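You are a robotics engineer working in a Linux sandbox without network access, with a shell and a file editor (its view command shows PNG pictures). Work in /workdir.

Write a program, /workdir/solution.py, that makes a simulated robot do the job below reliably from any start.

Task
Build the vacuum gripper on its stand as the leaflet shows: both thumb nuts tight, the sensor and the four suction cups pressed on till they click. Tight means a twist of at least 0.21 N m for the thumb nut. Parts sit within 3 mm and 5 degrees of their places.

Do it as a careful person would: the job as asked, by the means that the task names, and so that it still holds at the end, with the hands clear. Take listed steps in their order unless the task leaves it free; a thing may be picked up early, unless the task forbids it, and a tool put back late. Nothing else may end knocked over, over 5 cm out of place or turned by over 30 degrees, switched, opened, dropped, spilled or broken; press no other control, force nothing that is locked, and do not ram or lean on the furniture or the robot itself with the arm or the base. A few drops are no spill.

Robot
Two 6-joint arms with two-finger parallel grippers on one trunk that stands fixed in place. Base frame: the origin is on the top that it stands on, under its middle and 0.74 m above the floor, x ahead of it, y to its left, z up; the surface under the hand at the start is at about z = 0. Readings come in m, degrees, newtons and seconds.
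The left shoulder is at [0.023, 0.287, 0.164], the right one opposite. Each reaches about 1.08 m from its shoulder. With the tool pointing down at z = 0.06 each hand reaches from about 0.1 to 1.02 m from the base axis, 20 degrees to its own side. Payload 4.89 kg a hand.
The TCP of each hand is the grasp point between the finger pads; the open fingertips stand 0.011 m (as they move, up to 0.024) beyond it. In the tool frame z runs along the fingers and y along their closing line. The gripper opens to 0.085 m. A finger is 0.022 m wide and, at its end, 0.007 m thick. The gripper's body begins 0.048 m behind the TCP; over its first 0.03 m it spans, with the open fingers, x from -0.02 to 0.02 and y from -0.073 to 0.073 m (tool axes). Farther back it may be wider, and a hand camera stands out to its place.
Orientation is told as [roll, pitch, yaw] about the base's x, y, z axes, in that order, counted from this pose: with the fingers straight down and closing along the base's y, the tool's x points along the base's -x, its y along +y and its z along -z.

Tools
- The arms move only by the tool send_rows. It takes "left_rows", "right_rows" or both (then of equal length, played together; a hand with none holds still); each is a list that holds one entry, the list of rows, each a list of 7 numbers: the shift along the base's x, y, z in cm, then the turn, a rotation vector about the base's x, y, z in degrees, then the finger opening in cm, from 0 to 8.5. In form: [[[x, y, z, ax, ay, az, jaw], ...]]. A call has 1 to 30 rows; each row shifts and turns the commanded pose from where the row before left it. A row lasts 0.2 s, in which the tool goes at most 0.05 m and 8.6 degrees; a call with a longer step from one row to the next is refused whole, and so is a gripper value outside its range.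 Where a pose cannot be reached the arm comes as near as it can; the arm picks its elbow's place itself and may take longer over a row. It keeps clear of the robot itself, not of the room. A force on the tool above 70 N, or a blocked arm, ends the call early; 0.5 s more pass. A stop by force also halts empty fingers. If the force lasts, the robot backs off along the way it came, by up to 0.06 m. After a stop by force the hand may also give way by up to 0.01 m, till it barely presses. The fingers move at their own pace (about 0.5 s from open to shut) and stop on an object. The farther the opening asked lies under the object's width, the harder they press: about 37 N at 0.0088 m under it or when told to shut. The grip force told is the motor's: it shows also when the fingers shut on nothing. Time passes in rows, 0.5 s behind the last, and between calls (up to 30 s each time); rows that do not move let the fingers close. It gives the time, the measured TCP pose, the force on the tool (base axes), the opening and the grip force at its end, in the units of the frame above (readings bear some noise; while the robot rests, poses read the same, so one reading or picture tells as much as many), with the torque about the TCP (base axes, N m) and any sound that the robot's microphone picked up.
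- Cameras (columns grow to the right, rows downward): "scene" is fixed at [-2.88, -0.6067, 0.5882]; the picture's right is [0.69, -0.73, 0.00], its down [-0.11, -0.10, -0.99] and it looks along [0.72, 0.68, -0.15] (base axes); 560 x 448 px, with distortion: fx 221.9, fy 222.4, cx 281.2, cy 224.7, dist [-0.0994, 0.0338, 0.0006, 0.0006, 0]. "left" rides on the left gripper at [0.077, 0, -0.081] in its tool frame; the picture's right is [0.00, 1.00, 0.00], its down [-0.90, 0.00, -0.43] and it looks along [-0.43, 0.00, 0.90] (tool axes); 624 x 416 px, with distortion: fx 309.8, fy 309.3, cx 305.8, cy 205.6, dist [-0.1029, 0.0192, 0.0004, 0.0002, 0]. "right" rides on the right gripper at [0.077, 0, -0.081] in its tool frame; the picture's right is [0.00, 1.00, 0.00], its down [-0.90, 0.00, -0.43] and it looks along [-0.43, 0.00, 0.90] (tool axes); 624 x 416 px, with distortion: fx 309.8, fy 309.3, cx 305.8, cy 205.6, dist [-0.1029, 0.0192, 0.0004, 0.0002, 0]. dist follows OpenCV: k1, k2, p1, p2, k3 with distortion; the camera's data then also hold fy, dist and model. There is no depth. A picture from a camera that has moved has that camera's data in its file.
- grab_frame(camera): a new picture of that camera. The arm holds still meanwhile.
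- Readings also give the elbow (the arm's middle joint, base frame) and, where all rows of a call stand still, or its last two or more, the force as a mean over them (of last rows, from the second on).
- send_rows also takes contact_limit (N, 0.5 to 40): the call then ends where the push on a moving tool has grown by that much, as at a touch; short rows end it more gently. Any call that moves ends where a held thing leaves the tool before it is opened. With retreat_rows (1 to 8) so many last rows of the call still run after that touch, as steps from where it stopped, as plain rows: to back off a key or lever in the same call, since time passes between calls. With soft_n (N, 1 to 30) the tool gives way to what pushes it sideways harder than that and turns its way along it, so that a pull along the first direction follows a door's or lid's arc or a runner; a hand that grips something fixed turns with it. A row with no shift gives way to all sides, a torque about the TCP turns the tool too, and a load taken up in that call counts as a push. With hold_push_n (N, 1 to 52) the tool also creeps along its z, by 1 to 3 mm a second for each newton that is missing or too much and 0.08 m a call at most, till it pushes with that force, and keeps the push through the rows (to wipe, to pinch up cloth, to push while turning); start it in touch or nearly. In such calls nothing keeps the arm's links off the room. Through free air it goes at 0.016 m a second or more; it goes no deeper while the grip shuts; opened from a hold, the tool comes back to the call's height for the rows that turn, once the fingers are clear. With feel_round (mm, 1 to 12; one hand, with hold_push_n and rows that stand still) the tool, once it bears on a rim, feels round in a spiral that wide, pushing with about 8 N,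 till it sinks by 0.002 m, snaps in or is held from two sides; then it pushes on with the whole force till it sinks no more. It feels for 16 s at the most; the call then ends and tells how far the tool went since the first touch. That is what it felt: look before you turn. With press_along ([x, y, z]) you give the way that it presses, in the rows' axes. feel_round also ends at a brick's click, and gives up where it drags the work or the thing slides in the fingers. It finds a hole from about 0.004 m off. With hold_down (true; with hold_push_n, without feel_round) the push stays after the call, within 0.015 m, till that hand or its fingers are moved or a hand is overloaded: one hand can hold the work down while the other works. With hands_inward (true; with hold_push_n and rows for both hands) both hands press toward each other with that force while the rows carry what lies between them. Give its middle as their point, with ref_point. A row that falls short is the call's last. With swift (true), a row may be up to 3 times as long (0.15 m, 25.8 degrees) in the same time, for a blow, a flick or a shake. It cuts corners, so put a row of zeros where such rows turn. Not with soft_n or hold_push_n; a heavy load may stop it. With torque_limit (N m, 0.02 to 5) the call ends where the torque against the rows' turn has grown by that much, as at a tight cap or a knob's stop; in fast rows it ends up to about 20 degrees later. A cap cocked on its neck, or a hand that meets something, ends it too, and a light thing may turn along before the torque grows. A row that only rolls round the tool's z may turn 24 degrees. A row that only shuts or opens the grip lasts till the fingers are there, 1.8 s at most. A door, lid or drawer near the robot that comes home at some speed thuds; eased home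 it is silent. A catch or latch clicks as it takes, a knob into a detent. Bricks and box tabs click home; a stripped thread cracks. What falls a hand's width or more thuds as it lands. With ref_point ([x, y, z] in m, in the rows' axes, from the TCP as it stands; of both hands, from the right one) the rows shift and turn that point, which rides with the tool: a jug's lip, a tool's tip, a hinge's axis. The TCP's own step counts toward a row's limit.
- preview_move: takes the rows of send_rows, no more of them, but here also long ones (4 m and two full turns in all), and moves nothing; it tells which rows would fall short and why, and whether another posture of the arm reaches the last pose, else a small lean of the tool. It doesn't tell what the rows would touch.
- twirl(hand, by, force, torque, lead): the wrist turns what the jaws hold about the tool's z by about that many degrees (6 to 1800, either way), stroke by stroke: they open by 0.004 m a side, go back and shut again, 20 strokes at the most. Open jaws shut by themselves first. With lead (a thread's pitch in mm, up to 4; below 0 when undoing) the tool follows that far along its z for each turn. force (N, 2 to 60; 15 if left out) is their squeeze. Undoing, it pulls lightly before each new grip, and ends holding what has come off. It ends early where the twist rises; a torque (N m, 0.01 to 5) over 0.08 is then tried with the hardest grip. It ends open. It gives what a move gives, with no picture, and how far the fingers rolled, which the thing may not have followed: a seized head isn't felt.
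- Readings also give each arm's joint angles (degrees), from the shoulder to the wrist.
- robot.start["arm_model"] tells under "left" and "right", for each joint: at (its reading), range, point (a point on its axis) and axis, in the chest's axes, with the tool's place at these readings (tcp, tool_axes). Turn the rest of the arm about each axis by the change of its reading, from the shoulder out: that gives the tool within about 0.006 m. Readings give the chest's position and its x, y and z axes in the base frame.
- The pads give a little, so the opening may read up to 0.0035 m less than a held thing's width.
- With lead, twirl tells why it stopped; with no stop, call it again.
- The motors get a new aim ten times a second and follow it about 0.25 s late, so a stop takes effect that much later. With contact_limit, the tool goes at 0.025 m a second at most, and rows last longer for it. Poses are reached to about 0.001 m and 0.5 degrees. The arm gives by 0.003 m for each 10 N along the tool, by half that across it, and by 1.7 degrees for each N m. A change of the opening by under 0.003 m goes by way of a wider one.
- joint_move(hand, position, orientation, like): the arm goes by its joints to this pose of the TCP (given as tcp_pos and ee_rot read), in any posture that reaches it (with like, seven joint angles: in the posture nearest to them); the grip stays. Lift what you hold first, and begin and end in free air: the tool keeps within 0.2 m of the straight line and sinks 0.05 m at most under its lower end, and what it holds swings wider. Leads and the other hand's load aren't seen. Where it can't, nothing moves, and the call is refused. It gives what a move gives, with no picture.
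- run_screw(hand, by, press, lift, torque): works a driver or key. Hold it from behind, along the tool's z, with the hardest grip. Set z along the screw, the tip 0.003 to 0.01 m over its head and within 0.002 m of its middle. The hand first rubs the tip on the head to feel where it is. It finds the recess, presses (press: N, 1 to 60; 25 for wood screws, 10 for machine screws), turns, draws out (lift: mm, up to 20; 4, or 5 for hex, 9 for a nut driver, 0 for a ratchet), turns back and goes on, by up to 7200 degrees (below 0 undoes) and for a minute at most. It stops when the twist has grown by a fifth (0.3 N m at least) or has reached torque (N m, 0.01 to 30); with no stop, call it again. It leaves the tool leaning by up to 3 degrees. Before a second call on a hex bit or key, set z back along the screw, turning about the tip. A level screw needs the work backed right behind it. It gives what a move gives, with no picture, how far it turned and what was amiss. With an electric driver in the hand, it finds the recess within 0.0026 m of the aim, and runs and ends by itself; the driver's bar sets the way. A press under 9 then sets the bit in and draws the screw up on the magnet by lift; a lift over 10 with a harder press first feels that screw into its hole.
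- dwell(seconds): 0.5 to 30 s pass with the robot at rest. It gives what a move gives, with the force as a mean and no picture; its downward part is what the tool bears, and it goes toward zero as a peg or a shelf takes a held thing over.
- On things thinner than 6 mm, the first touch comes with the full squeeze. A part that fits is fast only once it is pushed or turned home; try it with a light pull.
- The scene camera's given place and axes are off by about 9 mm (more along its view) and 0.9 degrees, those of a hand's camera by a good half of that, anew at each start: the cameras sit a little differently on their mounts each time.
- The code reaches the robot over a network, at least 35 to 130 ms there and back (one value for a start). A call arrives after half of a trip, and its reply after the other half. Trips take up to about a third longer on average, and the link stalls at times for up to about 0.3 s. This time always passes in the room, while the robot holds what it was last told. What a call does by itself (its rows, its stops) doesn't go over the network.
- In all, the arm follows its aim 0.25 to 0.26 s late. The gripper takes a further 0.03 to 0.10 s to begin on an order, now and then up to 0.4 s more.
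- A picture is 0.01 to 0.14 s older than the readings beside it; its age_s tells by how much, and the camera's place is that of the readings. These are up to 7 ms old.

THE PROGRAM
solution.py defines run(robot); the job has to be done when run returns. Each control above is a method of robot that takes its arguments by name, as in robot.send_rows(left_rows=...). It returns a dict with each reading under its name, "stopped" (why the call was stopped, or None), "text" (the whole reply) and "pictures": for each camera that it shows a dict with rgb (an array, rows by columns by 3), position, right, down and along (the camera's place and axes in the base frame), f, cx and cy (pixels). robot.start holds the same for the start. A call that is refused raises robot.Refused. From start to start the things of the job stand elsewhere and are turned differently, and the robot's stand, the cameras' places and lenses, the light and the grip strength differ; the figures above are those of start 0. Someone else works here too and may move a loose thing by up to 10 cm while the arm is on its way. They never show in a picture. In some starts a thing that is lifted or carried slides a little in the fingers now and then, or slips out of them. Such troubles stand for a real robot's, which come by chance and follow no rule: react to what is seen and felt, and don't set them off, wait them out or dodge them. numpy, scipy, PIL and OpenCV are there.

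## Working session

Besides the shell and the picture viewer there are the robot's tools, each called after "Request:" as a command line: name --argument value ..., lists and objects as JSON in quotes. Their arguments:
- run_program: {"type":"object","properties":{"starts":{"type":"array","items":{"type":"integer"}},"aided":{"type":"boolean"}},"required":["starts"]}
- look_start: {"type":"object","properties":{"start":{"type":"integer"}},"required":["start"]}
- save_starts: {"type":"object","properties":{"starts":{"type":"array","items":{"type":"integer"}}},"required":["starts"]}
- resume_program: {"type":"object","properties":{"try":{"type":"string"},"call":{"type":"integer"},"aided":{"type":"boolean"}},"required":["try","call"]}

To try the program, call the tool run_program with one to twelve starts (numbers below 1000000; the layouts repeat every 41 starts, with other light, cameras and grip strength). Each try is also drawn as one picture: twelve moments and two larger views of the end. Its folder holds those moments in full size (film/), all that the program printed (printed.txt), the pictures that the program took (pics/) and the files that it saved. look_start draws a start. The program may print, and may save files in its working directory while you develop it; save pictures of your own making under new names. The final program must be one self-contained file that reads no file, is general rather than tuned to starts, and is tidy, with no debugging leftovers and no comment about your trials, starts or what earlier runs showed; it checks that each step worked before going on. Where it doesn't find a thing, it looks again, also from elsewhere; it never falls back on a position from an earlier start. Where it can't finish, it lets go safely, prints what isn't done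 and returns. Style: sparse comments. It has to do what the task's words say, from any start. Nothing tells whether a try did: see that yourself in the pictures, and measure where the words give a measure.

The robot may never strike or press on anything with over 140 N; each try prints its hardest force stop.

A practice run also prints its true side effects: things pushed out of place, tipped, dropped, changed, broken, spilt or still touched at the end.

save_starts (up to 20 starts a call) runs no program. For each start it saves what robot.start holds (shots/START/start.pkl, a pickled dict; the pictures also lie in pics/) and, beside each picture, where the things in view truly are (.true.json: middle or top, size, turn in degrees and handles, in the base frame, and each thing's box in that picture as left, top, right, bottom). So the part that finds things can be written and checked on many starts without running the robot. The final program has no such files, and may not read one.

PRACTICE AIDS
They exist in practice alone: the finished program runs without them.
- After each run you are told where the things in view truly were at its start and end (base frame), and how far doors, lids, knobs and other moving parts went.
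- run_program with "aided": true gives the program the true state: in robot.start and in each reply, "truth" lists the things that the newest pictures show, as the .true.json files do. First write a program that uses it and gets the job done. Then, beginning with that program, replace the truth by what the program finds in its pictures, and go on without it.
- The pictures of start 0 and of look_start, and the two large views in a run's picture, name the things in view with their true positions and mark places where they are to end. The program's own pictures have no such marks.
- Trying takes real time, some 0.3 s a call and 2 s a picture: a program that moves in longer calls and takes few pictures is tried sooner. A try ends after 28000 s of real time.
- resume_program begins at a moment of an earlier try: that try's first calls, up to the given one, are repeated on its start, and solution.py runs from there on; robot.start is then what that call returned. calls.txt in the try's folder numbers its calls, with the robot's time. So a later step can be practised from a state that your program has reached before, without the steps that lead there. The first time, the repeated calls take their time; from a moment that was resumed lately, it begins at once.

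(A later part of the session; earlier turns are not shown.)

```bash
cd /workdir; sed -n 1,400p src/d_job.py
```

```text
# ---------------------------------------------------------------- finding things

LOOKOUTS = [("left", 0.42, 0.42), ("left", 0.28, 0.14), ("left", 0.46, 0.1),
            ("right", 0.46, -0.16), ("right", 0.26, -0.16), ("right", 0.42, -0.5)]
MORE_LOOKOUTS = [("right", 0.25, -0.68), ("right", 0.17, -0.12), ("right", 0.5, -0.35), ("right", 0.3, 0.05),
                 ("left", 0.17, 0.12), ("left", 0.3, -0.15), ("left", 0.25, 0.68), ("left", 0.5, 0.25)]
# Each shot is a turn from the easiest yaw, a lean, a distance and a place across the picture.
CALIBRATION_SHOTS = [(-85, 10, 0.24, 0), (0, 20, 0.27, 0.5), (0, 0, 0.2, 0), (0, 20, 0.27, -0.5),
                     (85, 10, 0.24, 0), (45, 25, 0.34, 0)]
SEARCH_SHOTS = [(-70, -12, 0.25, 0), (0, 19, 0.25, 0), (0, 45, 0.28, 0), (70, -12, 0.25, 0)]


class Surveyor(Cell):
    """Keeps the list of the things on the table."""

    def __init__(self, robot):
        super().__init__(robot)
        self.bare = np.zeros(GRID.shape[:2], bool)
        self.stand = self.frame = None
        self.cameras = {hand: self.tool(hand).inverse() @ camera_of(robot.start["pictures"][hand]) for hand in HANDS}

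    def loose(self, kind=None):
        return [t for t in self.things if t.loose and kind in (None, t.kind)]

    def nearest_hands(self, point):
        return sorted(HANDS, key=lambda hand: apart(self.tool(hand).p, point))

    def sightings(self, view):
        """The small things in a picture, without look-alikes on the leaflet, the stand or the frame."""
        cover = self.furniture + [b for t in self.things if t.kind == "frame" or not t.loose or t.pose.p[2] > 0.001
                                  for b in blocks_of(t.kind, t.pose)]
        return [seen for seen in find_small(view) if in_sight(seen.pose.p + 0.012 * UP, view.camera().p, cover)]

    def evidence(self, view, kind, without=None):
        others = [t for t in self.things if t is not without]
        return view.evidence(kind, self.blocks(without)[len(ROOM):],
                             [b for b in self.furniture if b[-1] > 0.02]
                             + [b for t in others if t.kind == kind for b in blocks_of(kind, t.pose)])

    def note(self, view):
        """Brings the list of loose things up to date."""
        self.bare |= view.from_above(["table"], 0.0)[0] > 0.5
        height = view.camera().p[2]
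        for thing in self.loose():
            spot = circle(*middle_of(thing.kind, thing.pose), 0.008, 12)[0]
            if height < 0.35 and thing.pose.upright and view.sample(["table"], spot)[0].mean() > 0.9:
                self.things.remove(thing)
        for seen in self.sightings(view):
            known = [t for t in self.loose(seen.kind) if apart(middle_of(t.kind, t.pose), seen.pose.p) < 0.035]
            if not known and seen.kind in SHAPES:
                self.things.append(Thing(seen.kind, seen.pose, seen.score - height))
            elif known and seen.score - height > known[0].score:
                known[0].pose, known[0].score = seen.pose, seen.score - height

    def look_from(self, hand, x, y, z=0.42):
        for yaw in np.radians([0, 30, -30, 60, -60, 90, -90]):
            for stance in self.stances([hand], [(Pose([x, y, z], tool_rotation(yaw, 0.4)), None)], self.blocks(),
                                       margin=0.03):
                self.go(stance, jaw=OPEN)
                return [self.look(hand)]
        return []

    def views_of(self, hand, point, shots, screens=ROOM):
        """Pictures of a point that the screens do not hide."""
        arm, views = self.arms[hand], []
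        easy = np.arctan2(*(point - arm.base)[1::-1]) - 0.3 * arm.mirror[1]
        for yaw, lean, distance, across in shots:
            for extra in (0, 0.4, -0.4, 0.8, -0.8):
                R = tool_rotation(easy + np.radians(yaw) + extra, np.radians(lean))
                pose = Pose(point - R @ self.cameras[hand](distance * np.array([across, -0.12, 1])), R)
                stances = self.stances([hand], [(pose, None)], self.blocks(), margin=0.015)
                if stances and in_sight(point, pose(self.cameras[hand].p), screens):
                    self.go(stances[0], jaw=OPEN)
                    self.follow(hand, [], rest=1)
                    views.append(self.look(hand))
                    break
        return views

    def survey(self):
        for hand in HANDS:
            self.shift(hand, max(0.42 - self.tool(hand).p[2], 0), jaw=OPEN)
        views = []
        for spots in (LOOKOUTS, MORE_LOOKOUTS):
            views += [view for spot in spots for view in self.look_from(*spot)]
            stand, leaflet = find_stand(views), find_leaflet(views)
            if stand.score > 0.7 and leaflet.score > 0.65:
                break
        if stand.score <= 0.7:
            raise Trouble("the stand is not in sight")
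        self.furniture = find_bins(views) + (blocks_of("leaflet", leaflet.pose) if leaflet.score > 0.5 else [])
        self.stand = Thing("stand", stand.pose, loose=False)
        self.things = [self.stand]
        nearest = min(views, key=lambda view: apart(view.camera().p, stand.pose.p))
        self.stand.pose = locate(nearest, "stand", stand.pose, 0.018, np.radians(np.arange(0, 180, 5)))[0]
        for hand in HANDS[::-1]:
            self.calibrate_camera(hand)
        for view in views:
            self.furniture += [b for s in self.sightings(view) if s.kind == "rest" for b in blocks_of("rest", s.pose)]
        frame = find_frame(views)
        if frame.score > 0.5:
            self.things.append(Thing("frame", frame.pose))
        for view in views:
            self.note(view)

    def calibrate_camera(self, hand):
        views = self.views_of(hand, self.stand.pose.p + DISC_TOP * UP, CALIBRATION_SHOTS)
        self.mounts[hand][:] = 0
        fits = [(view, *locate(view, "stand", self.stand.pose, 0.022, np.radians([-4, 0, 4]))) for view in views]
        fits = [fit for fit in fits if fit[2] > 0.3]
        if len(fits) < 3:
            raise Trouble("too few clear views of the stand")
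        pose, support = calibrate([fit[0] for fit in fits], [fit[1] for fit in fits], "stand")
        LOG("calibrated", hand, len(fits), pose.p, np.degrees(pose.yaw), support, self.mounts[hand])
        if support < 0.6:
            raise Trouble("the views of the stand disagree")
        if self.stand.score:
            pose = pose.stepped(pose.step_to(self.stand.pose) / 2)
        self.stand.pose, self.stand.score = pose, support

    def levels_near(self, point):
        """The heights at which a part may have come to lie."""
        tops = {"stand": (PLATE_TOP, DISC_TOP), "frame": (BAR_TOP, CUP_SEAT + 0.001)}
        return [0.0] + [t.pose.p[2] + top for t in self.things for top in tops.get(t.kind, ())
                        if block_distance(np.r_[point[:2], t.pose.p[2] + top], blocks_of(t.kind, t.pose)) < 0.05]

    def examine(self, kind, point, former=None):
        """Looks at a place from several sides; gives the views, and the part's pose if it lies there."""
        views, screens = [], self.blocks(former)[len(ROOM):]
        while block_distance(point, screens) < 0.004:
            point = point + 0.005 * UP
        for hand in self.nearest_hands(point):
            if len(views) < 3:
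                views += self.views_of(hand, point, SEARCH_SHOTS, screens)
        if former in self.things:
            self.things.remove(former)
        if not views:
            return views, None
        evidence = [self.evidence(view, kind) for view in views]
        pose = find_fallen(views, evidence, kind, point, self.levels_near(point))
        found = stands_out(views, evidence, kind, pose)
        LOG("examine", kind, point, len(views), middle_of(kind, pose), round(np.degrees(pose.tilt)), round(np.degrees(np.arctan2(*pose.R[1::-1, 2]))), round(np.degrees(pose.yaw)), round(silhouette_score(views, evidence, kind, pose), 2), found)
        if kind == "nut":
            near = middle_of(kind, pose) if found else point
            lying, support = find_flat_nut(views, near, self.levels_near(near), screens)
            LOG("   flat", middle_of(kind, lying), round(np.degrees(lying.tilt)), round(support, 2))
            if support > 0.58:
                return views, lying
        return views, pose if found else None

    def search(self, kind, former=None):
        """Looks for a part that is not on the list: where it last was, all over the table, then on the stand."""
        places = [middle_of(kind, former.pose)] if former else []
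        queue, spots = list(places), LOOKOUTS[::-1] + MORE_LOOKOUTS
        on_stand = [self.stand.pose([x, 0, DISC_TOP]) for x in (0, -0.09, 0.09)]
        while queue or on_stand:
            if spots and not queue:
                views = self.look_from(*spots.pop(0))
            else:
                views, pose = self.examine(kind, (queue or on_stand).pop(0), former)
                if pose:
                    self.things.append(Thing(kind, pose, 2.0))
                if pose or sum(t.kind == kind for t in self.things) >= SHAPES[kind].count:
                    return
            for view in views:
                for point in find_patches(view, self.evidence(view, kind), kind):
                    if len(places) < 8 and all(apart(point, place) > 0.035 for place in places):
                        places.append(point)
                        queue.append(point)


# ---------------------------------------------------------------- picking up and putting down

YAWS = np.radians(np.arange(-180, 180, 15))
LEANS = np.radians([0, 20, -20, 33, -29, 45, -37, -45, 54, 62])
LIFTS = (0.0, 0.03, 0.06, HOVER)


class Handler(Surveyor):
    """Moves loose parts."""

    def __init__(self, robot):
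        super().__init__(robot)
        self.first_sight = None  # the held part's picture and pose when it was gripped
        self.used_spots = []

    def grasps(self, thing, hands, blocks, leans=(0.0,), ending=0):
        """Stances for gripping a part so that it can be set down upright (ending 0), on its side (1) or anyhow (2)."""
        kind, pose = thing.kind, thing.pose
        yaws = YAWS[::12] if kind == "frame" else YAWS[::6] if way_up(pose) == 1 else YAWS
        tools = [grasp_of(kind, pose, yaw, lean) for yaw, lean in product(yaws, leans)]
        options = [(tool, Thing(kind, tool.inverse() @ pose)) for tool in tools]
        return self.stances(hands, [(tool, load) for tool, load in options
                                    if any(way_up(rest) <= ending for rest in rests(kind, load.pose))], blocks, LIFTS)

    def useful_grasps(self, thing, hands, blocks):
        """Grasps that bring a part a step nearer to its place."""
        if way_up(thing.pose):
            return self.grasps(thing, HANDS, blocks, LEANS, way_up(thing.pose) - 1)
        return self.grasps(thing, hands, blocks)

    def any_grasps(self, thing):
        blocks = self.blocks(thing)
        if way_up(thing.pose):
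            return self.useful_grasps(thing, HANDS, blocks) or self.grasps(thing, HANDS, blocks, LEANS, 2)
        return self.grasps(thing, HANDS, blocks, LEANS[:6]) or self.grasps(thing, HANDS, blocks, LEANS[6:])

    def placings(self, hands, load, seat):
        """The stances in which a hand with this load sets it on a seat."""
        middle = Pose(middle_of(load.kind, seat))
        tool = middle.inverse() @ seat @ load.pose.inverse()
        yaws = YAWS[::12] if load.kind == "frame" else YAWS
        return self.stances(hands, [(middle @ flat(0, 0, yaw) @ tool, load) for yaw in yaws], self.blocks(), LIFTS)

    def measure(self, hand, thing, spread):
        """Looks at a loose part from above; gives how far it lies from where it was thought to be."""
        view = self.look(hand)
        kind, before = thing.kind, thing.pose
        self.note(view)
        if thing.pose.upright:
            turns = np.radians([-6, -3, 0, 3, 6]) if kind == "frame" and spread > 0.01 else (0.0,)
            pose, support = locate(view, kind, thing.pose, spread, turns)
            good = support > max(0.5, locate(view, kind, overturned(kind, pose), 0.006)[1] if kind == "nut" else 0)
        else:
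            pose, support = before, silhouette_score([view], [self.evidence(view, kind, thing).clip(0)], kind, before)
            good = support > 0.2
        LOG("measure", kind, before.p, pose.p, round(support, 2), good)
        if not good or thing not in self.things:
            self.lost = thing
            raise Trouble(f"the {kind} does not lie as it did")
        thing.pose, thing.score = pose, 2.0
        return apart(before.p, pose.p)

    def hover(self, thing, plan):
        """Brings a hand over a part by the best stance that plan gives; gives that hand and its future load."""
        for _ in range(3):
            stances = plan(thing)
            if not stances:
                raise Trouble(f"the {thing.kind} cannot be reached")
            _, hand, pose, load, park = stances[0]
            self.misses.append((hand, pose))
            self.go(stances[0], HOVER, OPEN if thing.kind == "frame" else opening_for(load.kind, load.pose))
            self.measure(hand, thing, 0.014)
            stances = self.stances([hand], [(thing.pose @ load.pose.inverse(), load)], self.blocks(thing), LIFTS)
            if stances and stances[0].park is park:
                return hand, load
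        raise Trouble(f"no room for the fingers round the {thing.kind}")

    def pick(self, thing, plan):
        hand, load = self.hover(thing, plan)
        kind, grip, opening = thing.kind, load.pose.inverse(), opening_for(load.kind, load.pose)
        self.reach(hand, (thing.pose @ grip).backed(0.055), jaw=opening, rest=2)
        if self.measure(hand, thing, 0.005) > 0.004:
            raise Trouble(f"the {kind} has moved")
        goal = thing.pose @ grip
        self.lost = thing  # until it is safe in the hand
        self.reach(hand, goal.backed(0.04))
        self.reach(hand, goal, 0.005, rest=1, contact_limit=6)
        self.set_jaws(hand, 0)
        LOG("picked", kind, hand, self.width(hand), span(kind, load.pose), 180 - round(np.degrees(goal.tilt)))
        if abs(self.width(hand) - span(kind, load.pose)) > (0.004 if thing.pose.upright else 0.01):
            self.set_jaws(hand, opening)
            raise Trouble(f"the fingers did not close on the {kind}")
        held = self.tool(hand).inverse() @ thing.pose
        held.p[1] = load.pose.p[1]
        self.things.remove(thing)
        self.lost, self.loads[hand] = None, Thing(kind, held)
        self.bare |= block_distance(np.dstack([GRID, 0 * self.bare]), blocks_of(kind, thing.pose)) < 0.02
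        self.misses.clear()
        self.first_sight = self.look_at_load(hand), held
        self.reach(hand, goal.backed(HOVER), 0.02)
        return hand

    def look_at_load(self, hand):
        """A view in the tool's axes."""
        view = self.look(hand, at_load=True)
        view.given = self.cameras[hand]
        return view

    def check_grip(self, hand):
        """Allows for a part that has slid down in the fingers; gives by how much since the last check."""
        load, (view, held) = self.loads[hand], self.first_sight
        slide, agreement = find_slide(view, self.look_at_load(hand), load.kind, held)
        LOG("grip", load.kind, round(1e3 * slide, 1), round(agreement, 2))
        if agreement < 0.28 or load.kind == "nut" and slide > 0.009:
            raise Trouble(f"the {load.kind} has shifted in the fingers")
        before, load.pose = load.pose, held @ Pose(-slide * UP)
        return np.linalg.norm(load.pose.p - before.p)

    def let_go(self, hand, pose, loose):
        load, self.loads[hand] = self.loads[hand], None
        thing = Thing(load.kind, pose, loose=loose)
        self.things.append(thing)
        self.set_jaws(hand, opening_for(load.kind, load.pose))
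        self.withdraw(hand)
        return thing

    def withdraw(self, hand):
        start = self.tool(hand)
        self.follow(hand, [start.backed(d) for d in (0.005, 0.012, 0.022, 0.035, 0.05, 0.07, 0.095, HOVER)])

    def shadow(self):
        """The part of the table that the mounted frame covers."""
        return Thing("frame", self.stand.pose)

    def free_spots(self, kind, near):
        """Poses on the bare table with room for the fingers, the nearest first."""
        large = kind == "frame"
        balls = balls_of(kind)
        places = GRID[::8, ::8].reshape(-1, 2)
        places = places[(places[:, 0] > 0.17) & (places[:, 0] < 0.6) & (abs(places[:, 1]) < 0.62)]
        spots = [flat(*place, yaw) for place in places for yaw in (np.arange(0, np.pi, np.pi / 6) if large else [0])
                 if min(apart(place, arm.base) for arm in self.arms.values()) > 0.29]
        points = np.array([spot(balls[:, :3]) for spot in spots])
        room = block_distance(points, self.blocks(extra=[] if large else [self.shadow()])[1:]) - balls[:, 3]
        bare = mean_over(self.bare.astype(np.float32), kernel(lambda x, y: np.hypot(x, y) < 0.04, 0.04))
        bare = map_coordinates(bare, np.moveaxis((points[..., :2] - GRID[0, 0]) / CELL, -1, 0), order=0)
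        free = (room.min(1) > (0.02 if large else 0.043)) & (bare.min(1) > 0.95)
        return sorted(compress(spots, free),
                      key=lambda spot: apart(spot.p, near) + 0.1 * sum(apart(spot.p, p) < 0.05 for p in self.used_spots))

    def resting_stances(self, hand, takers):
        """Stances that set the held part on a free spot, as upright as may be and ready for one of the takers."""
        load = self.loads[hand]
        kind = load.kind
        blocks = self.blocks(extra=[Thing("frame", self.stand.pose.raised(DISC_TOP))] * (kind != "frame"))
        for rest, spot in product(rests(kind, load.pose), self.free_spots(kind, self.tool(hand).p)[:150]):
            twists = [0.0] if rest.upright else [-0.25, 0.25]
            for stance in self.placings([hand], load, spot @ rest)[:1 if rest.upright else 6]:
                own = spot.inverse() @ stance.pose @ load.pose
                if not takers or all(self.useful_grasps(Thing(kind, spot @ flat(0, 0, twist) @ own), takers, blocks)
                                     for twist in twists):
                    yield spot.p, stance
                    break

    def put_down(self, hand, takers=HANDS):
        load = self.loads[hand]
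        for spot, stance in self.resting_stances(hand, takers):
            self.used_spots.append(spot)
            self.go(stance, HOVER)
            self.note(self.look(hand))
            if any(apart(other.p, spot) < CELL for other in self.free_spots(load.kind, spot)):
                break
        else:
            raise Trouble(f"no free spot for the {load.kind}")
        self.reach(hand, stance.pose.raised(0.04))
        self.shift(hand, -0.046, 0.002, contact_limit=4)
        LOG("put", load.kind, round(np.degrees((stance.pose @ load.pose).tilt)), 180 - round(np.degrees(stance.pose.tilt)), spot, round(1e3 * (self.tool(hand).p[2] - stance.pose.p[2]), 1), self.state["stopped"])
        thing = self.let_go(hand, stance.pose @ load.pose, loose=True)
        if not thing.pose.upright:
            self.search(load.kind, thing)

    def pushes(self, thing):
        """Stances from which the shut fingers can push a part toward free ground, each with its stroke."""
        middle, points = middle_of(thing.kind, thing.pose), points_of(thing.kind, thing.pose)
        blocks, balls = self.blocks(thing), gripper_balls(0)
        tools = [Pose((points[:, 2].min() + z) * UP, tool_rotation(yaw, lean)).backed(0.018)
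                 for z, yaw, lean in product((0.015, 0.023), YAWS[::2], LEANS)]
        centres = np.array([tool(balls[:, :3]) for tool in tools])
        ways = [np.linspace(0, length, 5)[:, None] * turn(yaw)[:, 0] for yaw in YAWS for length in (0.06, 0.025)]
        for way in sorted(ways, key=lambda way: -block_distance(middle + way[-1], blocks[1:])):
            room = block_distance(middle + way, blocks[1:])
            if room.min() < min(room[0], SHAPES[thing.kind].radius) - 0.003:
                continue
            ahead = way[-1] / np.linalg.norm(way[-1])
            behind = middle * [1, 1, 0] - ahead * (((middle - points) @ ahead).max() + 0.0145)
            free = np.all([(block_distance(centres + behind + shift, blocks[1:]) - balls[:, 3]).min(1) > 0.001
                           for shift in way], 0)
            options = [(tool.shifted(behind), None) for tool in compress(tools, free)]
            for stance in self.stances(HANDS, options, self.blocks(), LIFTS, margin=0.001, jaw=0):
                if self.stances([stance.hand], [(stance.pose.shifted(way[-1]), None)], blocks, margin=0.001, jaw=0):
                    yield stance, way[-1]

    def push_out(self, thing):
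        """Pushes a part out of a corner in which it cannot be gripped."""
        for stance, stroke in self.pushes(thing):
            LOG("push", thing.kind, middle_of(thing.kind, thing.pose), stroke, 180 - round(np.degrees(stance.pose.tilt)))
            self.misses.append((stance.hand, stance.pose))
            self.go(stance, HOVER, 0)
            self.lost = thing
            self.reach(stance.hand, stance.pose.backed(0.04))
            self.reach(stance.hand, stance.pose, 0.005, contact_limit=6)
            self.line(stance.hand, stance.pose.shifted(stroke), 0.003, contact_limit=6)
            thing.pose = thing.pose.shifted(0.8 * (self.tool(stance.hand).p - stance.pose.p))
            self.reach(stance.hand, stance.pose, 0.01)
            self.withdraw(stance.hand)
            self.lost = None
            return self.search(thing.kind, thing)
        self.lost = thing
        raise Trouble(f"the {thing.kind} cannot be reached")

    def make_room(self):
        """Moves the parts away that lie on the stand or where the frame will cover them."""
        shadow = blocks_of("frame", self.shadow().pose) + blocks_of("stand", self.stand.pose)
        for _ in range(6):
            middles = {t: middle_of(t.kind, t.pose) for t in self.loose() if t.kind != "frame"}
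            inside = [t for t, (x, y, z) in middles.items() if (self.frame is None or z > DISC_TOP)
                      and block_distance(np.array([x, y, 0.01]), shadow) < SHAPES[t.kind].radius + 0.022]
            thing = next((t for t in inside if self.any_grasps(t)), None)
            if thing is None:
                return
```

```bash
cd /workdir; sed -n 401,900p src/d_job.py
```

```text
            self.put_down(self.pick(thing, self.any_grasps))

    def fetch(self, kind, seat):
        """Gets a part into a hand that can set it on the seat."""
        def plan(thing):
            return self.grasps(thing, takers, self.blocks(thing))

        for _ in range(5):
            if not self.loose(kind):
                self.search(kind)
            self.make_room()
            parts = self.loose(kind)
            if not parts:
                raise Trouble(f"no loose {kind} is in sight")
            load = Thing(kind, grasp_of(kind, flat(0, 0)).inverse())
            takers = [hand for hand in HANDS if self.placings([hand], load, seat)]
            if not takers:
                raise Trouble(f"the place of the {kind} is out of reach")
            ready = [(stance.cost, part) for part in parts if part.pose.upright for stance in plan(part)]
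            if ready:
                return self.pick(min(ready, key=first)[1], plan)
            self.random.shuffle(parts)
            part = next((part for part in parts if self.any_grasps(part)), None)
            if part is None:
                self.push_out(parts[0])
                continue
            hand = self.pick(part, self.any_grasps)
            if kind == "frame" and self.placings([hand], self.loads[hand], seat):
                return hand
            self.put_down(hand, takers)
        raise Trouble(f"the {kind} cannot be gripped as it is needed")


# ---------------------------------------------------------------- the job

NUT_TORQUE, NUT_LEAD, NUT_TRAVEL = 0.3, 1.25, 0.0072
PRESS, PULL, TRIES = 18, 13, 10


class Job(Handler):
    def bring(self, kind, seat, entry):
        """Holds a part just over the place where it enters; gives the hand and its pose with the part seated."""
        hand = self.fetch(kind, seat)
        load = self.loads[hand]
        stances = self.placings([hand], load, seat)
        if not stances:
            raise Trouble(f"no way to set the {kind} in its place")
        seated = stances[0].pose @ load.pose
        self.go(stances[0], 0.09)
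        self.reach(hand, stances[0].pose.raised(entry + 0.025), rest=1)
        self.check_grip(hand)
        goal = (seated @ load.pose.inverse()).shifted(OFFSET(kind))
        self.settle(hand, goal.raised(entry + 0.004))
        return hand, goal

    def over(self, hand, goal):
        LOG("  over", (goal.step_to(self.tool(hand)) * [1e3, 1e3, 1e3, 57, 57, 57]).round(1), self.state[hand + "_wrist_force"], self.state["stopped"], self.sounds[-1:])
        return self.tool(hand).p[2] - goal.p[2]

    def lower(self, hand, goal, force):
        """Goes down until the push has grown by the force; gives how high over the goal it ends."""
        self.shift(hand, goal.p[2] - 0.003 - 0.0003 * force - self.tool(hand).p[2], 0.001, contact_limit=force)
        return self.over(hand, goal)

    def feel(self, hand, goal, force):
        """Feels round for the hole and pushes the part into it."""
        self.follow(hand, [], rest=3, hold_push_n=force, feel_round=4, press_along=[0, 0, -1])
        return self.over(hand, goal)

    def mount_frame(self):
        seat = self.stand.pose.raised(DISC_TOP)
        hand, goal = self.bring("frame", seat, STUD_TOP - DISC_TOP)
        for twist in (0, 0.025, -0.025):
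            if twist:
                self.shift(hand, goal.p[2] + 0.029 - self.tool(hand).p[2], 0.004)
                self.settle(hand, goal.stepped(np.array([0, 0, 0.028, 0, 0, twist])))
            if self.lower(hand, goal, 8) < 0.007 or self.feel(hand, goal, 15) < 0.007:
                break
        else:
            raise Trouble("the frame did not go over the studs")
        self.frame = self.let_go(hand, seat, loose=False)

    def twirl(self, hand, goal, sign):
        """Turns a nut on (sign 1) or off (sign -1); tells whether it came tight."""
        for _ in range(4):
            stopped = self.call("twirl", hand=hand, by=1440 * sign, force=15, lead=NUT_LEAD * sign,
                                **({"torque": NUT_TORQUE} if sign > 0 else {}))
            LOG("twirl", stopped, self.state["fingers rolled"], self.width(hand))
            if stopped or not -0.003 < self.over(hand, goal) < 0.011:
                break
        return "torque" in (stopped or "")

    def screw_nut(self, x):
        seat = (self.stand.pose @ flat(x, 0)).raised(DISC_TOP + BAR_TOP)
        hand, goal = self.bring("nut", seat, STUD_TOP - DISC_TOP - BAR_TOP)
        self.lower(hand, goal, 4)
        if not 0.004 < self.feel(hand, goal, 10) < 0.012:
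            raise Trouble("the nut did not meet the stud")
        goal = self.tool(hand).raised(-NUT_TRAVEL)
        if not self.twirl(hand, goal, 1) or self.over(hand, goal) > 0.002:
            self.twirl(hand, goal, -1)
            self.set_jaws(hand, 0)
            raise Trouble("the nut did not come tight on the frame")
        self.let_go(hand, seat, loose=False)

    def measure_frame(self):
        views = []
        for hand in self.nearest_hands(self.frame.pose.p):
            views = views or self.views_of(hand, self.frame.pose.p + BAR_TOP * UP, [(-50, 15, 0.26, 0), (50, 15, 0.26, 0)])
        if not views:
            raise Trouble("no free view of the frame")
        pose, support = refine(views, "frame", self.frame.pose, FLAT, (4, 2, 1.5))
        LOG("frame", self.frame.pose.step_to(pose), support)
        if support < 0.45:
            raise Trouble("the frame does not lie on the stand as it should")
        self.frame.pose, self.frame.score = pose, support

    def clicked(self):
        heard = " ".join(self.sounds)
        return heard.rfind("snap") > heard.rfind("pop")

    def press_on(self, kind, seat, entry):
        hand, goal = self.bring(kind, seat, entry)
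        self.sounds.clear()
        if self.lower(hand, goal, 5) > 0.004 and not self.clicked():
            self.feel(hand, goal, 10)
        if not self.clicked():
            self.lower(hand, goal, PRESS)
        if not self.clicked():
            if not self.shift(hand, 0.012, 0.0006, contact_limit=PULL):
                raise Trouble(f"the {kind} did not click home")
            self.lower(hand, goal, 10)
        self.let_go(hand, seat, loose=False)

    def press_sensor(self):
        if not self.frame.score:
            self.measure_frame()
        self.press_on("sensor", self.frame.pose.raised(BAR_TOP), SOCKET_TOP - BAR_TOP)

    def press_cup(self, number):
        """The barb nearest to an arm's base comes last, since its cup may stand in the shoulder's way."""
        seats = sorted((self.frame.pose @ flat(x, y, z=CUP_SEAT) for x, y in BARBS),
                       key=lambda seat: -min(apart(seat.p, arm.base) for arm in self.arms.values()))
        self.press_on("cup", seats[number], BARB_TOP - CUP_SEAT)

    def check_result(self):
        doubtful = [t for t in self.things if not t.loose and t.kind in SHAPES]
        for hand, yaw in product(self.nearest_hands(self.frame.pose.p), (0, 60, -60)):
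            for view in self.views_of(hand, self.frame.pose.p + BARB_TOP * UP, [(yaw, 15, 0.3, 0)]):
                fits = [(t, *locate(view, t.kind, t.pose, 0.005)) for t in doubtful]
                LOG("final", [(t.kind, round(1e3 * apart(pose.p, t.pose.p), 1), round(support, 2)) for t, pose, support in fits])
                doubtful = [t for t, pose, support in fits if support < 0.5 or apart(pose.p, t.pose.p) > 0.003]
            if not doubtful:
                return
        raise Trouble(f"the {doubtful[0].kind} is not seen in its place")

    def recover(self):
        """Lifts the hands from whatever they were at."""
        for hand in HANDS:
            with suppress(Trouble):
                self.follow(hand, [], rest=2)
            with suppress(Trouble):
                tool, load = self.tool(hand), self.loads[hand]
                lift = max(0.16 - tool.p[2], 0)
                if not load:
                    self.set_jaws(hand, min(max(self.width(hand) + 0.012, self.jaws[hand]), OPEN))
                    self.line(hand, tool.backed(lift), 0.005, contact_limit=25)
                elif self.shift(hand, lift, 0.005, contact_limit=25) and self.loads[hand]:
                    self.lost = self.let_go(hand, tool @ load.pose, loose=True)

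    def regroup(self):
        """Empties the hands and finds what has been lost."""
        for hand in HANDS:
            if self.loads[hand]:
                self.put_down(hand)
        if self.lost:
            self.search(self.lost.kind, self.lost)
            self.lost = None

    def attempt(self, step, *arguments):
        for tries_left in range(TRIES)[::-1]:
            try:
                self.regroup()
                return step(*arguments)
            except Trouble as trouble:
                LOG("TROUBLE", trouble)
                self.recover()
                if not tries_left:
                    raise
                print(f"Trying again: {trouble}.")

    def steps(self):
        return ([("finding the stand and the parts", self.survey), ("the frame", self.mount_frame)]
                + [(f"thumb nut {i}", self.screw_nut, x) for i, x in enumerate((-STUD_X, STUD_X), 1)]
                + [("the sensor", self.press_sensor)]
                + [(f"suction cup {i + 1}", self.press_cup, i) for i in range(len(BARBS))]
                + [("the last look", self.check_result)])

    def stand_back(self):
        for hand in HANDS:
            with suppress(Trouble):
                if self.loads[hand]:
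                    self.put_down(hand, takers=())
            with suppress(Trouble):
                if self.loads[hand]:
                    self.shift(hand, -self.tool(hand).p[2], 0.004, contact_limit=4)
                    self.let_go(hand, self.tool(hand) @ self.loads[hand].pose, loose=True)
        self.recover()


def run(robot):
    job = Job(robot)
    steps = job.steps()
    steps = RESUME(job, steps)
    try:
        while steps:
            CHECKPOINT(job, steps)
            job.attempt(*steps[0][1:])
            steps.pop(0)
        print("The vacuum gripper is built.")
    except Trouble as trouble:
        print(f"Stopped: {trouble}. Not done: {', '.join(step[0] for step in steps)}.")
    job.stand_back()
```

```bash
cd /workdir; cat dev/ed.py dev/dbg.py dev/mk.sh dev/lg.sh dev/lib.py dev/x_slip2.py dev/x_nonut.py; cat dev/plan.py; ls runs | tail -30; ls shots
```

```text
def sub(f,a,b,n=1):
    s=open(f).read(); assert s.count(a)==n,(f,a,s.count(a)); open(f,'w').write(s.replace(a,b))
def between(f,a,b,new):
    s=open(f).read(); assert s.count(a)==1,(a,s.count(a)); i=s.index(a); j=s.index(b,i); open(f,'w').write(s[:i]+new+s[j:])
A,B,C,D=('/workdir/src/a_geom.py','/workdir/src/b_vision.py','/workdir/src/c_robot.py','/workdir/src/d_job.py')


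import pickle
np.set_printoptions(precision=4, suppress=True, linewidth=200)
_log = open('log.txt', 'w')
_n = [0, 0]
def LOG(*a): print(f'[{_n[0]}]', *a, file=_log, flush=True)
def OFFSET(kind): return np.zeros(3)
_call, _look = Cell.call, Cell.look
def call(self, control, **k):
    _n[0] += 1
    try:
        return _call(self, control, **k)
    finally:
        if self.state.get('heard') or (self.state['stopped'] and 'contact_limit' not in k and control != 'twirl'):
            LOG('  !', self.state.get('heard'), self.state['stopped'])
def look(self, hand, *a, **k):
    grab = self.robot.grab_frame
    got = {}
    class R:
        Refused = self.robot.Refused
        def grab_frame(_, **kk):
            got.update(grab(**kk)); return got
    real, self.robot = self.robot, R()
    try: v = _look(self, hand, *a, **k)
    finally: self.robot = real
    _n[0] += 1
    pic = {k: x for k, x in got['pictures'][hand].items() if k != 'rgb'}
    pickle.dump(dict(pic=pic, hand=hand, mount=self.mounts[hand].copy(), truth=got.get('truth'),
                     state={k: x for k, x in self.state.items() if k not in ('pictures', 'truth')},
                     load=self.loads[hand] and (self.loads[hand].kind, self.loads[hand].pose.p, self.loads[hand].pose.R)),
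                open(f'v{_n[0]:03d}.pkl', 'wb'))
    return v
Cell.call, Cell.look = call, look
_expect = Cell.expect
def expect(self, hand, goal, stopped):
    try: _expect(self, hand, goal, stopped)
    except Trouble:
        LOG('  miss', (self.tool(hand).step_to(goal) * [1e3, 1e3, 1e3, 57, 57, 57]).round(1), goal.p, self.state[hand + '_joint angles'], self.state[self.other(hand) + '_joint angles'], self.state[hand + '_wrist_force'],
            [l for l in self.state['text'].split('\n') if not l.startswith(('left_', 'right_', 'chest', 'time'))]); raise
Cell.expect = expect

import io, base64
def _dump(job, left):
    d = {k: v for k, v in job.__dict__.items() if k not in ('robot', 'state', 'arms', 'random', 'first_sight')}
    d['bare'] = np.packbits(job.bare)
    def enc(o):
        if isinstance(o, Pose): return ('Pose', o.p, o.R)
        if isinstance(o, Thing): return ('Thing', id(o), {k: enc(v) for k, v in o.__dict__.items()})
        if isinstance(o, dict): return {k: enc(v) for k, v in o.items()}
        if isinstance(o, list): return [enc(v) for v in o]
        if isinstance(o, tuple): return ('tuple', [enc(v) for v in o])
        return o
    pickle.dump((enc(d), left), open(f'cp{_n[0]:03d}.pkl', 'wb'))
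_left = [0]
def CHECKPOINT(job, steps):
    _left[0] = len(steps)
    LOG('STEP', steps[0][0], job.state['time_s'], [(t.kind[0], *(100 * t.pose.p[:2]).round().astype(int).tolist()) for t in job.things if t.loose])
    _dump(job, len(steps))
_recover = Job.recover
def recover(self):
    _dump(self, _left[0]); _recover(self)
Job.recover = recover
def RESUME(job, steps): return steps
_run = run
def run(robot):
    try: _run(robot)
    except Exception as e:
        import traceback; LOG('CRASH', traceback.format_exc()); print('CRASH', repr(e))
_examine = Job.examine
def examine(self, kind, point, former=None):
    r = _examine(self, kind, point, former)
    T = pickle.load(open(f'v{_n[0]:03d}.pkl', 'rb'))['truth'] or [] if r[0] else []
    LOG('   truth', [(t['centre'], t['tilt'], t['yaw']) for t in T if kind in t['name'] and 'rest' not in t['name'] and apart(t['centre'], point) < 0.2])
    return r
Job.examine = examine
cd /workdir; cat src/*.py dev/dbg.py "$@" > solution.py; python3 -m py_compile solution.py && wc -l solution.py
sed -E 's/stopped in row ([0-9]+).*as far along as the tool got/ROW\1/; s/stopped in row 3 \([a-z]+ hand\): //; s/it sank and bears again.*measured one/SANK/; s/; the commanded pose is now the measured one//; s/  +/ /g; s/\[ /[/g' "$@" | grep -v '! None SANK\|calibrated\|measure.*True' | cut -c1-${W:-200}
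import pickle,glob,json,time
exec(open('/workdir/src/a_geom.py').read()+open('/workdir/src/b_vision.py').read())
np.set_printoptions(precision=4,suppress=True,linewidth=200)
S0=pickle.load(open('/workdir/shots/0/start.pkl','rb'))
ARMS={h:Arm(h,S0) for h in HANDS}
def jq(st,h): return np.radians(np.delete(st[h+'_joint angles'],2))
def rballs(st):
    b=[ARMS[h].balls(jq(st,h),gripper_balls(max(st[h+'_gripper_width'],0))) for h in HANDS]
    return np.vstack([x[0][0] for x in b]+[MAST[:,:3]]),np.concatenate([x[1] for x in b]+[MAST[:,3]])
def loadv(run,mounts=None):
    mounts=mounts or {h:np.zeros(6) for h in HANDS}; out=[]
    for f in sorted(glob.glob(f'/workdir/runs/{run}/shot*.pkl')):
        d=pickle.load(open(f,'rb')); h=d['hand']; v=View(d['pictures'][h],mounts[h],rballs(d['state'])); v.hand=h; v.truth=d.get('truth'); v.state=d['state']; out.append(v)
    return out
def paint(v):
    im=v.rgb.astype(np.uint8).copy(); c=v.colours
    o=np.zeros_like(im)
    for n,col in(('table',(60,90,120)),('grey',(150,150,150)),('paper',(255,255,255)),('green',(0,255,0)),('orange',(255,160,0)),('red',(255,0,0)),('blue',(0,0,255))): o[c[n]>0.5]=col
    o[c['clear']<0.5]=im[c['clear']<0.5]//2+np.array([60,0,60],np.uint8)
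    return o[...,::-1].copy()
def draw(v,kind,pose,half=40,sc=5):
    X,px,_=v.edge_lines(kind,pose); c=px.mean(0)
    M=np.array([[sc,0,-sc*(c[0]-half)],[0,sc,-sc*(c[1]-half)]]); im=cv2.warpAffine(v.rgb[...,::-1].astype(np.uint8),M,(int(2*half*sc),)*2,flags=cv2.INTER_CUBIC)
    for q in px: cv2.circle(im,tuple(np.round(M@[*q,1]).astype(int).tolist()),1,(255,0,255),-1)
    return im[::-1,::-1].copy()
def sheet(ims,cols,f='/workdir/pics/m.png'):
    ims=list(ims); ims+=[np.zeros_like(ims[0])]*(-len(ims)%cols)
    cv2.imwrite(f,np.vstack([np.hstack(ims[i:i+cols]) for i in range(0,len(ims),cols)]))
def loadr(run,ns=None):
    out=[]
    pics=sorted((p for p in glob.glob(f'/workdir/runs/{run}/pics/*.png') if '/000_' not in p),key=lambda p:int(p.split('/')[-1].split('_')[0])); fs=sorted(glob.glob(f'/workdir/runs/{run}/v*.pkl'))
    for f,png in zip(fs,pics[-len(fs):]):
        n=int(f[-7:-4])
        if ns is not None and n not in ns: continue
        d=pickle.load(open(f,'rb')); h=d['hand']
        pic=dict(d['pic'],rgb=cv2.imread(png)[...,::-1])
        v=View(pic,d['mount'],rballs(d['state'])); v.hand=h; v.truth=d['truth']; v.state=d['state']; v.n=n; v.load=d['load'] and (d['load'][0],Pose(*d['load'][1:]))
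        v.tool=Pose(v.state[h+'_tcp_pos'],Rotation.from_euler('xyz',v.state[h+'_ee_rot'],degrees=True).as_matrix()@tool_rotation(0)); out.append(v)
    return out
def loadcp(f):
    d,left=pickle.load(open(f,'rb')); seen={}
    class T: pass
    def dec(o):
        if isinstance(o,tuple):
            if o[0]=='Pose': return Pose(o[1],o[2])
            if o[0]=='tuple': return tuple(dec(v) for v in o[1])
            if o[1] not in seen:
                t=T(); t.__dict__.update(dec(o[2])); seen[o[1]]=t
            return seen[o[1]]
        if isinstance(o,dict): return {k:dec(v) for k,v in o.items()}
        if isinstance(o,list): return [dec(v) for v in o]
        return o
    return dec(d)
def examines(run):
    import re
    cps=sorted(int(f[-7:-4]) for f in glob.glob(f'/workdir/runs/{run}/cp*.pkl')); ns=sorted(int(f[-7:-4]) for f in glob.glob(f'/workdir/runs/{run}/v*.pkl'))
    for l in open(f'/workdir/runs/{run}/log.txt'):
        m=re.match(r'\[(\d+)\] examine (\w+) \[([^\]]*)\] (\d+)',l)
        if m:
            n=int(m[1]); k=int(m[4]); i=ns.index(n)
            yield n,m[2],np.array(m[3].split(),float),ns[i-k+1:i+1],loadcp(f'/workdir/runs/{run}/cp{max(c for c in cps if c<n):03d}.pkl')

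_follow, _lal, _go, _cg = Cell.follow, Job.look_at_load, Job.go, Job.check_grip
MODES = {'frame': ['lift', 'mid', 'late', 'end'], 'nut': ['low', 'end', 'low']}
DROP = dict(mode=None, inbring=False)
def drop(self, hand, poses, n):
    DROP['mode'] = None; load = self.loads[hand]
    steps = [a.step_to(b) for a, b in zip([self.tool(hand)] + poses, poses[:n + 2])] + [np.zeros(6)] * 8
    w = 100 * (span(load.kind, load.pose) + 0.014)
    rows = [[*map(float, np.r_[100 * s[:3], np.degrees(s[3:])]), w if n <= i < n + 4 else 0] for i, s in enumerate(steps)]
    for i in range(0, len(rows), 30): self.call('send_rows', **{hand + '_rows': [rows[i:i + 30]]})
    LOG('DROP', load.kind, self.tool(hand).p)
    return _follow(self, hand, [], rest=3)
def follow(self, hand, poses, jaw=None, rest=0, **o):
    m = DROP['mode']
    if m and self.loads[hand] and not o:
        if m == 'lift' and len(poses) > 5: return drop(self, hand, poses, 3)
        if m in ('mid', 'late') and len(poses) > 8: return drop(self, hand, poses, int(len(poses) * (0.5 if m == 'mid' else 0.75)))
    return _follow(self, hand, poses, jaw, rest, **o)
def lal(self, hand):
    import inspect
    if inspect.stack()[1].function == 'pick':
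        q = MODES.get(self.loads[hand].kind)
        DROP['mode'] = q.pop(0) if q and inspect.stack()[2].function == 'fetch' and self.loads[hand].pose.R[2, 2] < -0.8 else None
    return _lal(self, hand)
def go(self, stance, height=0.0, jaw=None):
    _go(self, stance, height, jaw)
    if DROP['mode'] == 'end' and self.loads[stance.hand]: drop(self, stance.hand, [], 0)
def cg(self, hand):
    if DROP['mode'] == 'low':
        self.line(hand, self.tool(hand).shifted(np.r_[self.random.normal(0, 0.004, 2), 0])); drop(self, hand, [], 0)
    return _cg(self, hand)
Cell.follow, Job.look_at_load, Job.go, Job.check_grip = follow, lal, go, cg
_steps = Job.steps
Job.steps = lambda self: _steps(self)[:3]

def screw_nut(self, x):
    seat = (self.stand.pose @ flat(x, 0)).raised(DISC_TOP + BAR_TOP)
    hand, goal = self.bring("nut", seat, STUD_TOP - DISC_TOP - BAR_TOP)
    self.lower(hand, goal, 4); self.feel(hand, goal, 10)
    LOG('twirl', self.call("twirl", hand=hand, by=360, force=15, lead=NUT_LEAD, torque=NUT_TORQUE))
    self.let_go(hand, seat.raised(0.007), loose=False)
Job.screw_nut = screw_nut
exec(open('/workdir/dev/mock.py').read())
import sys
def LOG(*a): pass
def OFFSET(k): return np.zeros(3)
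def truth(s):
    T={}
    for f in glob.glob(f'/workdir/shots/{s}/pics/*.true.json'):
        for t in json.load(open(f))['things']: T[(t['name'],tuple(t['centre']))]=t
    for f in glob.glob(f'/workdir/runs/010_start{s}/shot*.pkl')+glob.glob(f'/workdir/runs/02[01]_start{s}/v0[0-4]*.pkl'):
        for t in pickle.load(open(f,'rb'))['truth'] or []: T[(t['name'],tuple(t['centre']))]=t
    return list(T.values())
class MJ(Job):
    def setup(s,T):
        s.furniture=[]; s.bare[:]=(GRID[...,0]>0)&(GRID[...,0]<0.7)&(abs(GRID[...,1])<0.7); s.picks=0; s.tr=[]
        for t in T:
            n,c,y=t['name'],t['centre'],np.radians(t['yaw'])
            if n=='sensor rest':
                s.stand=Thing('stand',flat(c[0]-0.105,c[1]+0.26,np.pi/2),loose=False); s.things.append(s.stand); s.furniture+=blocks_of('rest',flat(*c[:2]))
            elif n=='leaflet': s.furniture+=blocks_of('leaflet',flat(*c[:2],y+np.pi/2)@flat(-0.097,0))
            elif n=='parts bin': s.furniture.append(block(flat(*c[:2],y),0,0,0.056,0.085,0.015,0,0.085))
            else: s.things.append(Thing(n.split()[-1],flat(*c[:2],y)))
        for h in HANDS: s.shift(h,max(0.42-s.tool(h).p[2],0),jaw=OPEN)
    def look(s,h,**k): return None
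    def note(s,v): pass
    def measure(s,hand,thing,spread): s.robot.hold[hand]=span(thing.kind,s.tool(hand).inverse()@thing.pose); return 0
    def look_at_load(s,h): s.picks+=1
    def search(s,k,f=None): assert f
    def push_out(s,t): s.tr.append('push'); Job.push_out(s,t)
    def check_grip(s,h): return True
    def lower(s,h,goal,f): s.line(h,goal); s.sounds.append('snap'); return 0
    def feel(s,h,goal,f): s.sounds.append('snap'); return 0.005 if f==10 else 0
    def check_result(s):
        hand = min(HANDS, key=lambda h: apart(s.tool(h).p, s.frame.pose.p)); assert s.views_of(hand, s.frame.pose.p + BARB_TOP * UP, [(0, 15, 0.3, 0)])
    def measure_frame(s): s.frame.score=1
    def call(s,c,**k):
        if c=='twirl': s.state['fingers rolled']=0; s.set_jaws(k['hand'],0.044); return 'torque'
        return Job.call(s,c,**k)
    def recover(s): s.tr+=[str(sys.exc_info()[1])]*bool(sys.exc_info()[1]); Job.recover(s)
def trial(name,T):
    t0=time.time(); j=MJ(Mock()); j.setup(T); res='ok'
    try:
        for h in HANDS[::-1]:
            n=len(j.views_of(h,j.stand.pose.p+DISC_TOP*UP,CALIBRATION_SHOTS))
            if n<6: j.tr.append(f'{h} {n} views')
        for st in j.steps()[1:]: j.attempt(*st[1:])
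        j.stand_back()
    except Trouble as e: res=f'FAIL {st[0]} '+str([(t.kind,t.pose.p[:2].round(3).tolist()) for t in j.things if t.loose])
    print(name,res,'picks',j.picks,'rows',j.robot.rows,'cpu',round(time.time()-t0),sorted(set(j.tr)),flush=True); return j
def rand(seed):
    r=np.random.default_rng(seed)
    while True:
        T=truth(r.integers(1,13)); rest=[t for t in T if t['name']=='sensor rest'][0]['centre']; old=np.array([rest[0]-0.105,rest[1]+0.26])
        new=np.array([r.choice([0.145,0.195,0.245,0.295]),r.choice(np.arange(-0.2,0.21,0.05))])
        if min(apart(new+[-0.07,s*0.12],[0.06,s*0.42]) for s in(-1,1))<0.17: continue
        j=MJ(Mock()); out=[]
        for t in T:
            t=dict(t); c=np.array(t['centre'][:2])+new-old
            if t['name'] in('suction cup','thumb nut','carton sensor','gripper frame'): c+=r.normal(0,0.025,2); t['yaw']=r.uniform(0,360)
            t['centre']=c.tolist(); out.append(t)
        j.setup(out); ok=True
        for t in j.things:
            if t.loose:
                b=balls_of(t.kind); P=t.pose(b[:,:3])
                if (block_distance(P,j.blocks(t)[1:])-b[:,3]).min()<0.025 or min(apart(p,q)-rr for p in P for q,rr in(([0,0],0.1),([0.06,0.42],0.15),([0.06,-0.42],0.15)))<0 or P[:,0].min()<0.02 or abs(P[:,1]).max()>0.72: ok=False
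        if ok: print('  stand',new,end=' '); return out
if __name__=='__main__':
    for s in sys.argv[1:]: trial(s,truth(s) if int(s)<100 else rand(int(s)))
020_start3
021_start0
021_start1
021_start2
021_start3
022_start5
022_start6
022_start7
022_start9
023_start0
023_start1
023_start4
023_start8
024_start0
024_start1
024_start4
024_start8
025_start2
025_start5
025_start7
025_start8
026_start8
027_start1
027_start3
027_start4
027_start6
028_start10
028_start11
028_start12
028_start9
0
1
10
11
12
13
14
15
16
17
18
19
2
3
4
5
6
7
8
9
```

```bash
cd /workdir; cat dev/mock.py dev/plan2.py; cat shots/12/pics/*left*.true.json | head -60; ls shots/12 shots/12/pics
```

```text
import pickle,glob,json,time
exec(''.join(open(f).read() for f in sorted(glob.glob('/workdir/src/*.py'))))
np.set_printoptions(precision=3,suppress=True,linewidth=200)
class Mock:
    class Refused(Exception): pass
    def __init__(s,n=0):
        s.start=pickle.load(open(f'/workdir/shots/{n}/start.pkl','rb')); s.st={k:v for k,v in s.start.items() if k!='pictures'}; s.st['stopped']=None
        s.arms={h:Arm(h,s.start) for h in HANDS}; s.rows=0; s.calls=0; s.hold={h:0 for h in HANDS}
    def send_rows(s,**k):
        s.st=dict(s.st); s.calls+=1
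        for h in HANDS:
            if h+'_rows' not in k: continue
            P=Pose(s.st[h+'_tcp_pos'],Rotation.from_euler('xyz',s.st[h+'_ee_rot'],degrees=True).as_matrix()@tool_rotation(0))
            for r in k[h+'_rows'][0]:
                assert np.linalg.norm(r[:3])<=5 and np.linalg.norm(r[3:6])<=8.6,r
                P=P.stepped(np.r_[np.array(r[:3])/100,np.radians(r[3:6])]); s.rows+=1
            lim=s.arms[h].limits; s.arms[h].limits=lim+np.radians([-4,4]); q=s.arms[h].solve(P); s.arms[h].limits=lim; assert q is not None
            s.st[h+'_tcp_pos']=P.p.tolist(); s.st[h+'_ee_rot']=Rotation.from_matrix(P.R@tool_rotation(0)).as_euler('xyz',degrees=True).tolist()
            s.st[h+'_joint angles']=np.insert(np.degrees(q),2,0).tolist(); s.st[h+'_gripper_width']=max(r[6]/100,s.hold[h])
        return s.st
exec(open('/workdir/dev/plan.py').read().split("if __name__")[0])
TRIES=2
def print(*a,**k):
    if not str(a[0]).startswith('Trying'): __builtins__.print(*a,**k)
def case(seed):
    r=np.random.default_rng(seed); T=truth(int(r.integers(0,13))); j=MJ(Mock()); j.setup(T)
    j.things=[t for t in j.things if t.kind!='frame']; j.frame=Thing('frame',j.stand.pose.raised(DISC_TOP),1,False)
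    j.things=[t for t in j.things if not t.loose or block_distance(t.pose.p+0.01*UP,blocks_of('frame',j.stand.pose))>0.045]+[j.frame]
    k=r.choice(['nut','sensor','cup']); j.things=[t for t in j.things if t.kind!=k]
    tilt=r.choice({'nut':(90,180),'cup':(64,84,180)}[k]) if k!='sensor' else 90
    if seed>=1000 and r.random()<0.3: tilt=0
    while True:
        xy=j.stand.pose.p[:2]+r.normal(0,[0.12,0.2] if seed<1000 else [0.06,0.09]); P=flat(0,0,r.uniform(0,6.3))@tipped(np.radians(tilt)); P=laid(k,P.shifted(np.r_[xy,0]-middle_of(k,P)))
        if block_distance(points_of(k,P),j.blocks()[1:]).min()>0 and 0.08<xy[0]<0.6 and abs(xy[1])<0.65 and min(apart(xy,a.base) for a in j.arms.values())>0.12 and np.hypot(*xy)>0.09: break
    j.things.append(Thing(k,P,2)); seat={'nut':(j.stand.pose@flat(0.05,0)).raised(0.062),'sensor':j.frame.pose.raised(0.016),'cup':j.frame.pose@flat(0.105,-0.0525,z=0.022)}[k]
    t0=time.time(); res='ok'; nv=len(j.views_of(j.nearest_hands(xy)[0],middle_of(k,P),SEARCH_SHOTS,j.blocks(j.things[-1])[2:]))
    try: j.attempt(j.bring,k,seat,0.012)
    except Trouble as e: res='FAIL'
    print(seed,k,tilt,'rel',(100*(xy-j.stand.pose.p[:2])).round(),'gap',round(100*block_distance(points_of(k,P),[b for t in j.things if not t.loose for b in blocks_of(t.kind,t.pose)]+j.furniture).min(),1),res,'views',nv,'picks',j.picks,'cpu',round(time.time()-t0),sorted(set(j.tr)),flush=True); return j
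if __name__=='__main__':
  for s in range(int(sys.argv[1]),int(sys.argv[2])): case(s)
{"time_s": 0.0, "things": [{"name": "gripper frame", "centre": [0.123, 0.212, 0.017], "size": [0.24, 0.14, 0.034], "yaw": -179.0, "tilt": 0, "foot_top_z": [0.0, 0.034]}, {"name": "suction cup", "centre": [0.305, -0.191, 0.021], "size": [0.046, 0.046, 0.042], "yaw": -91.0, "tilt": 0, "foot_top_z": [0.0, 0.042], "box": [170, -22, 219, -3]}, {"name": "suction cup", "centre": [0.401, -0.227, 0.021], "size": [0.046, 0.046, 0.042], "yaw": -106.0, "tilt": 0, "foot_top_z": [0.0, 0.042], "box": [144, 50, 196, 100]}, {"name": "parts bin", "centre": [0.525, -0.6, 0.038], "size": [0.112, 0.17, 0.075], "yaw": -87.0, "tilt": 0, "foot_top_z": [0.0, 0.075]}, {"name": "leaflet", "centre": [0.415, 0.116, 0.133], "size": [0.42, 0.193, 0.265], "yaw": -90.0, "tilt": 0, "foot_top_z": [0.0, 0.265], "box": [293, -18, 633, 270]}, {"name": "parts bin", "centre": [0.525, -0.46, 0.038], "size": [0.112, 0.17, 0.075], "yaw": -92.0, "tilt": 0, "foot_top_z": [0.0, 0.075], "box": [-21, 114, 88, 269]}, {"name": "sensor rest", "centre": [0.25, -0.26, 0.007], "size": [0.052, 0.052, 0.013], "yaw": -90.0, "tilt": 0, "foot_top_z": [0.0, 0.013]}]}shots/12:
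pics
start.pkl

shots/12/pics:
000_left.json
000_left.png
000_left.true.json
000_right.json
000_right.png
000_right.true.json
000_scene.json
000_scene.png
000_scene.true.json
```

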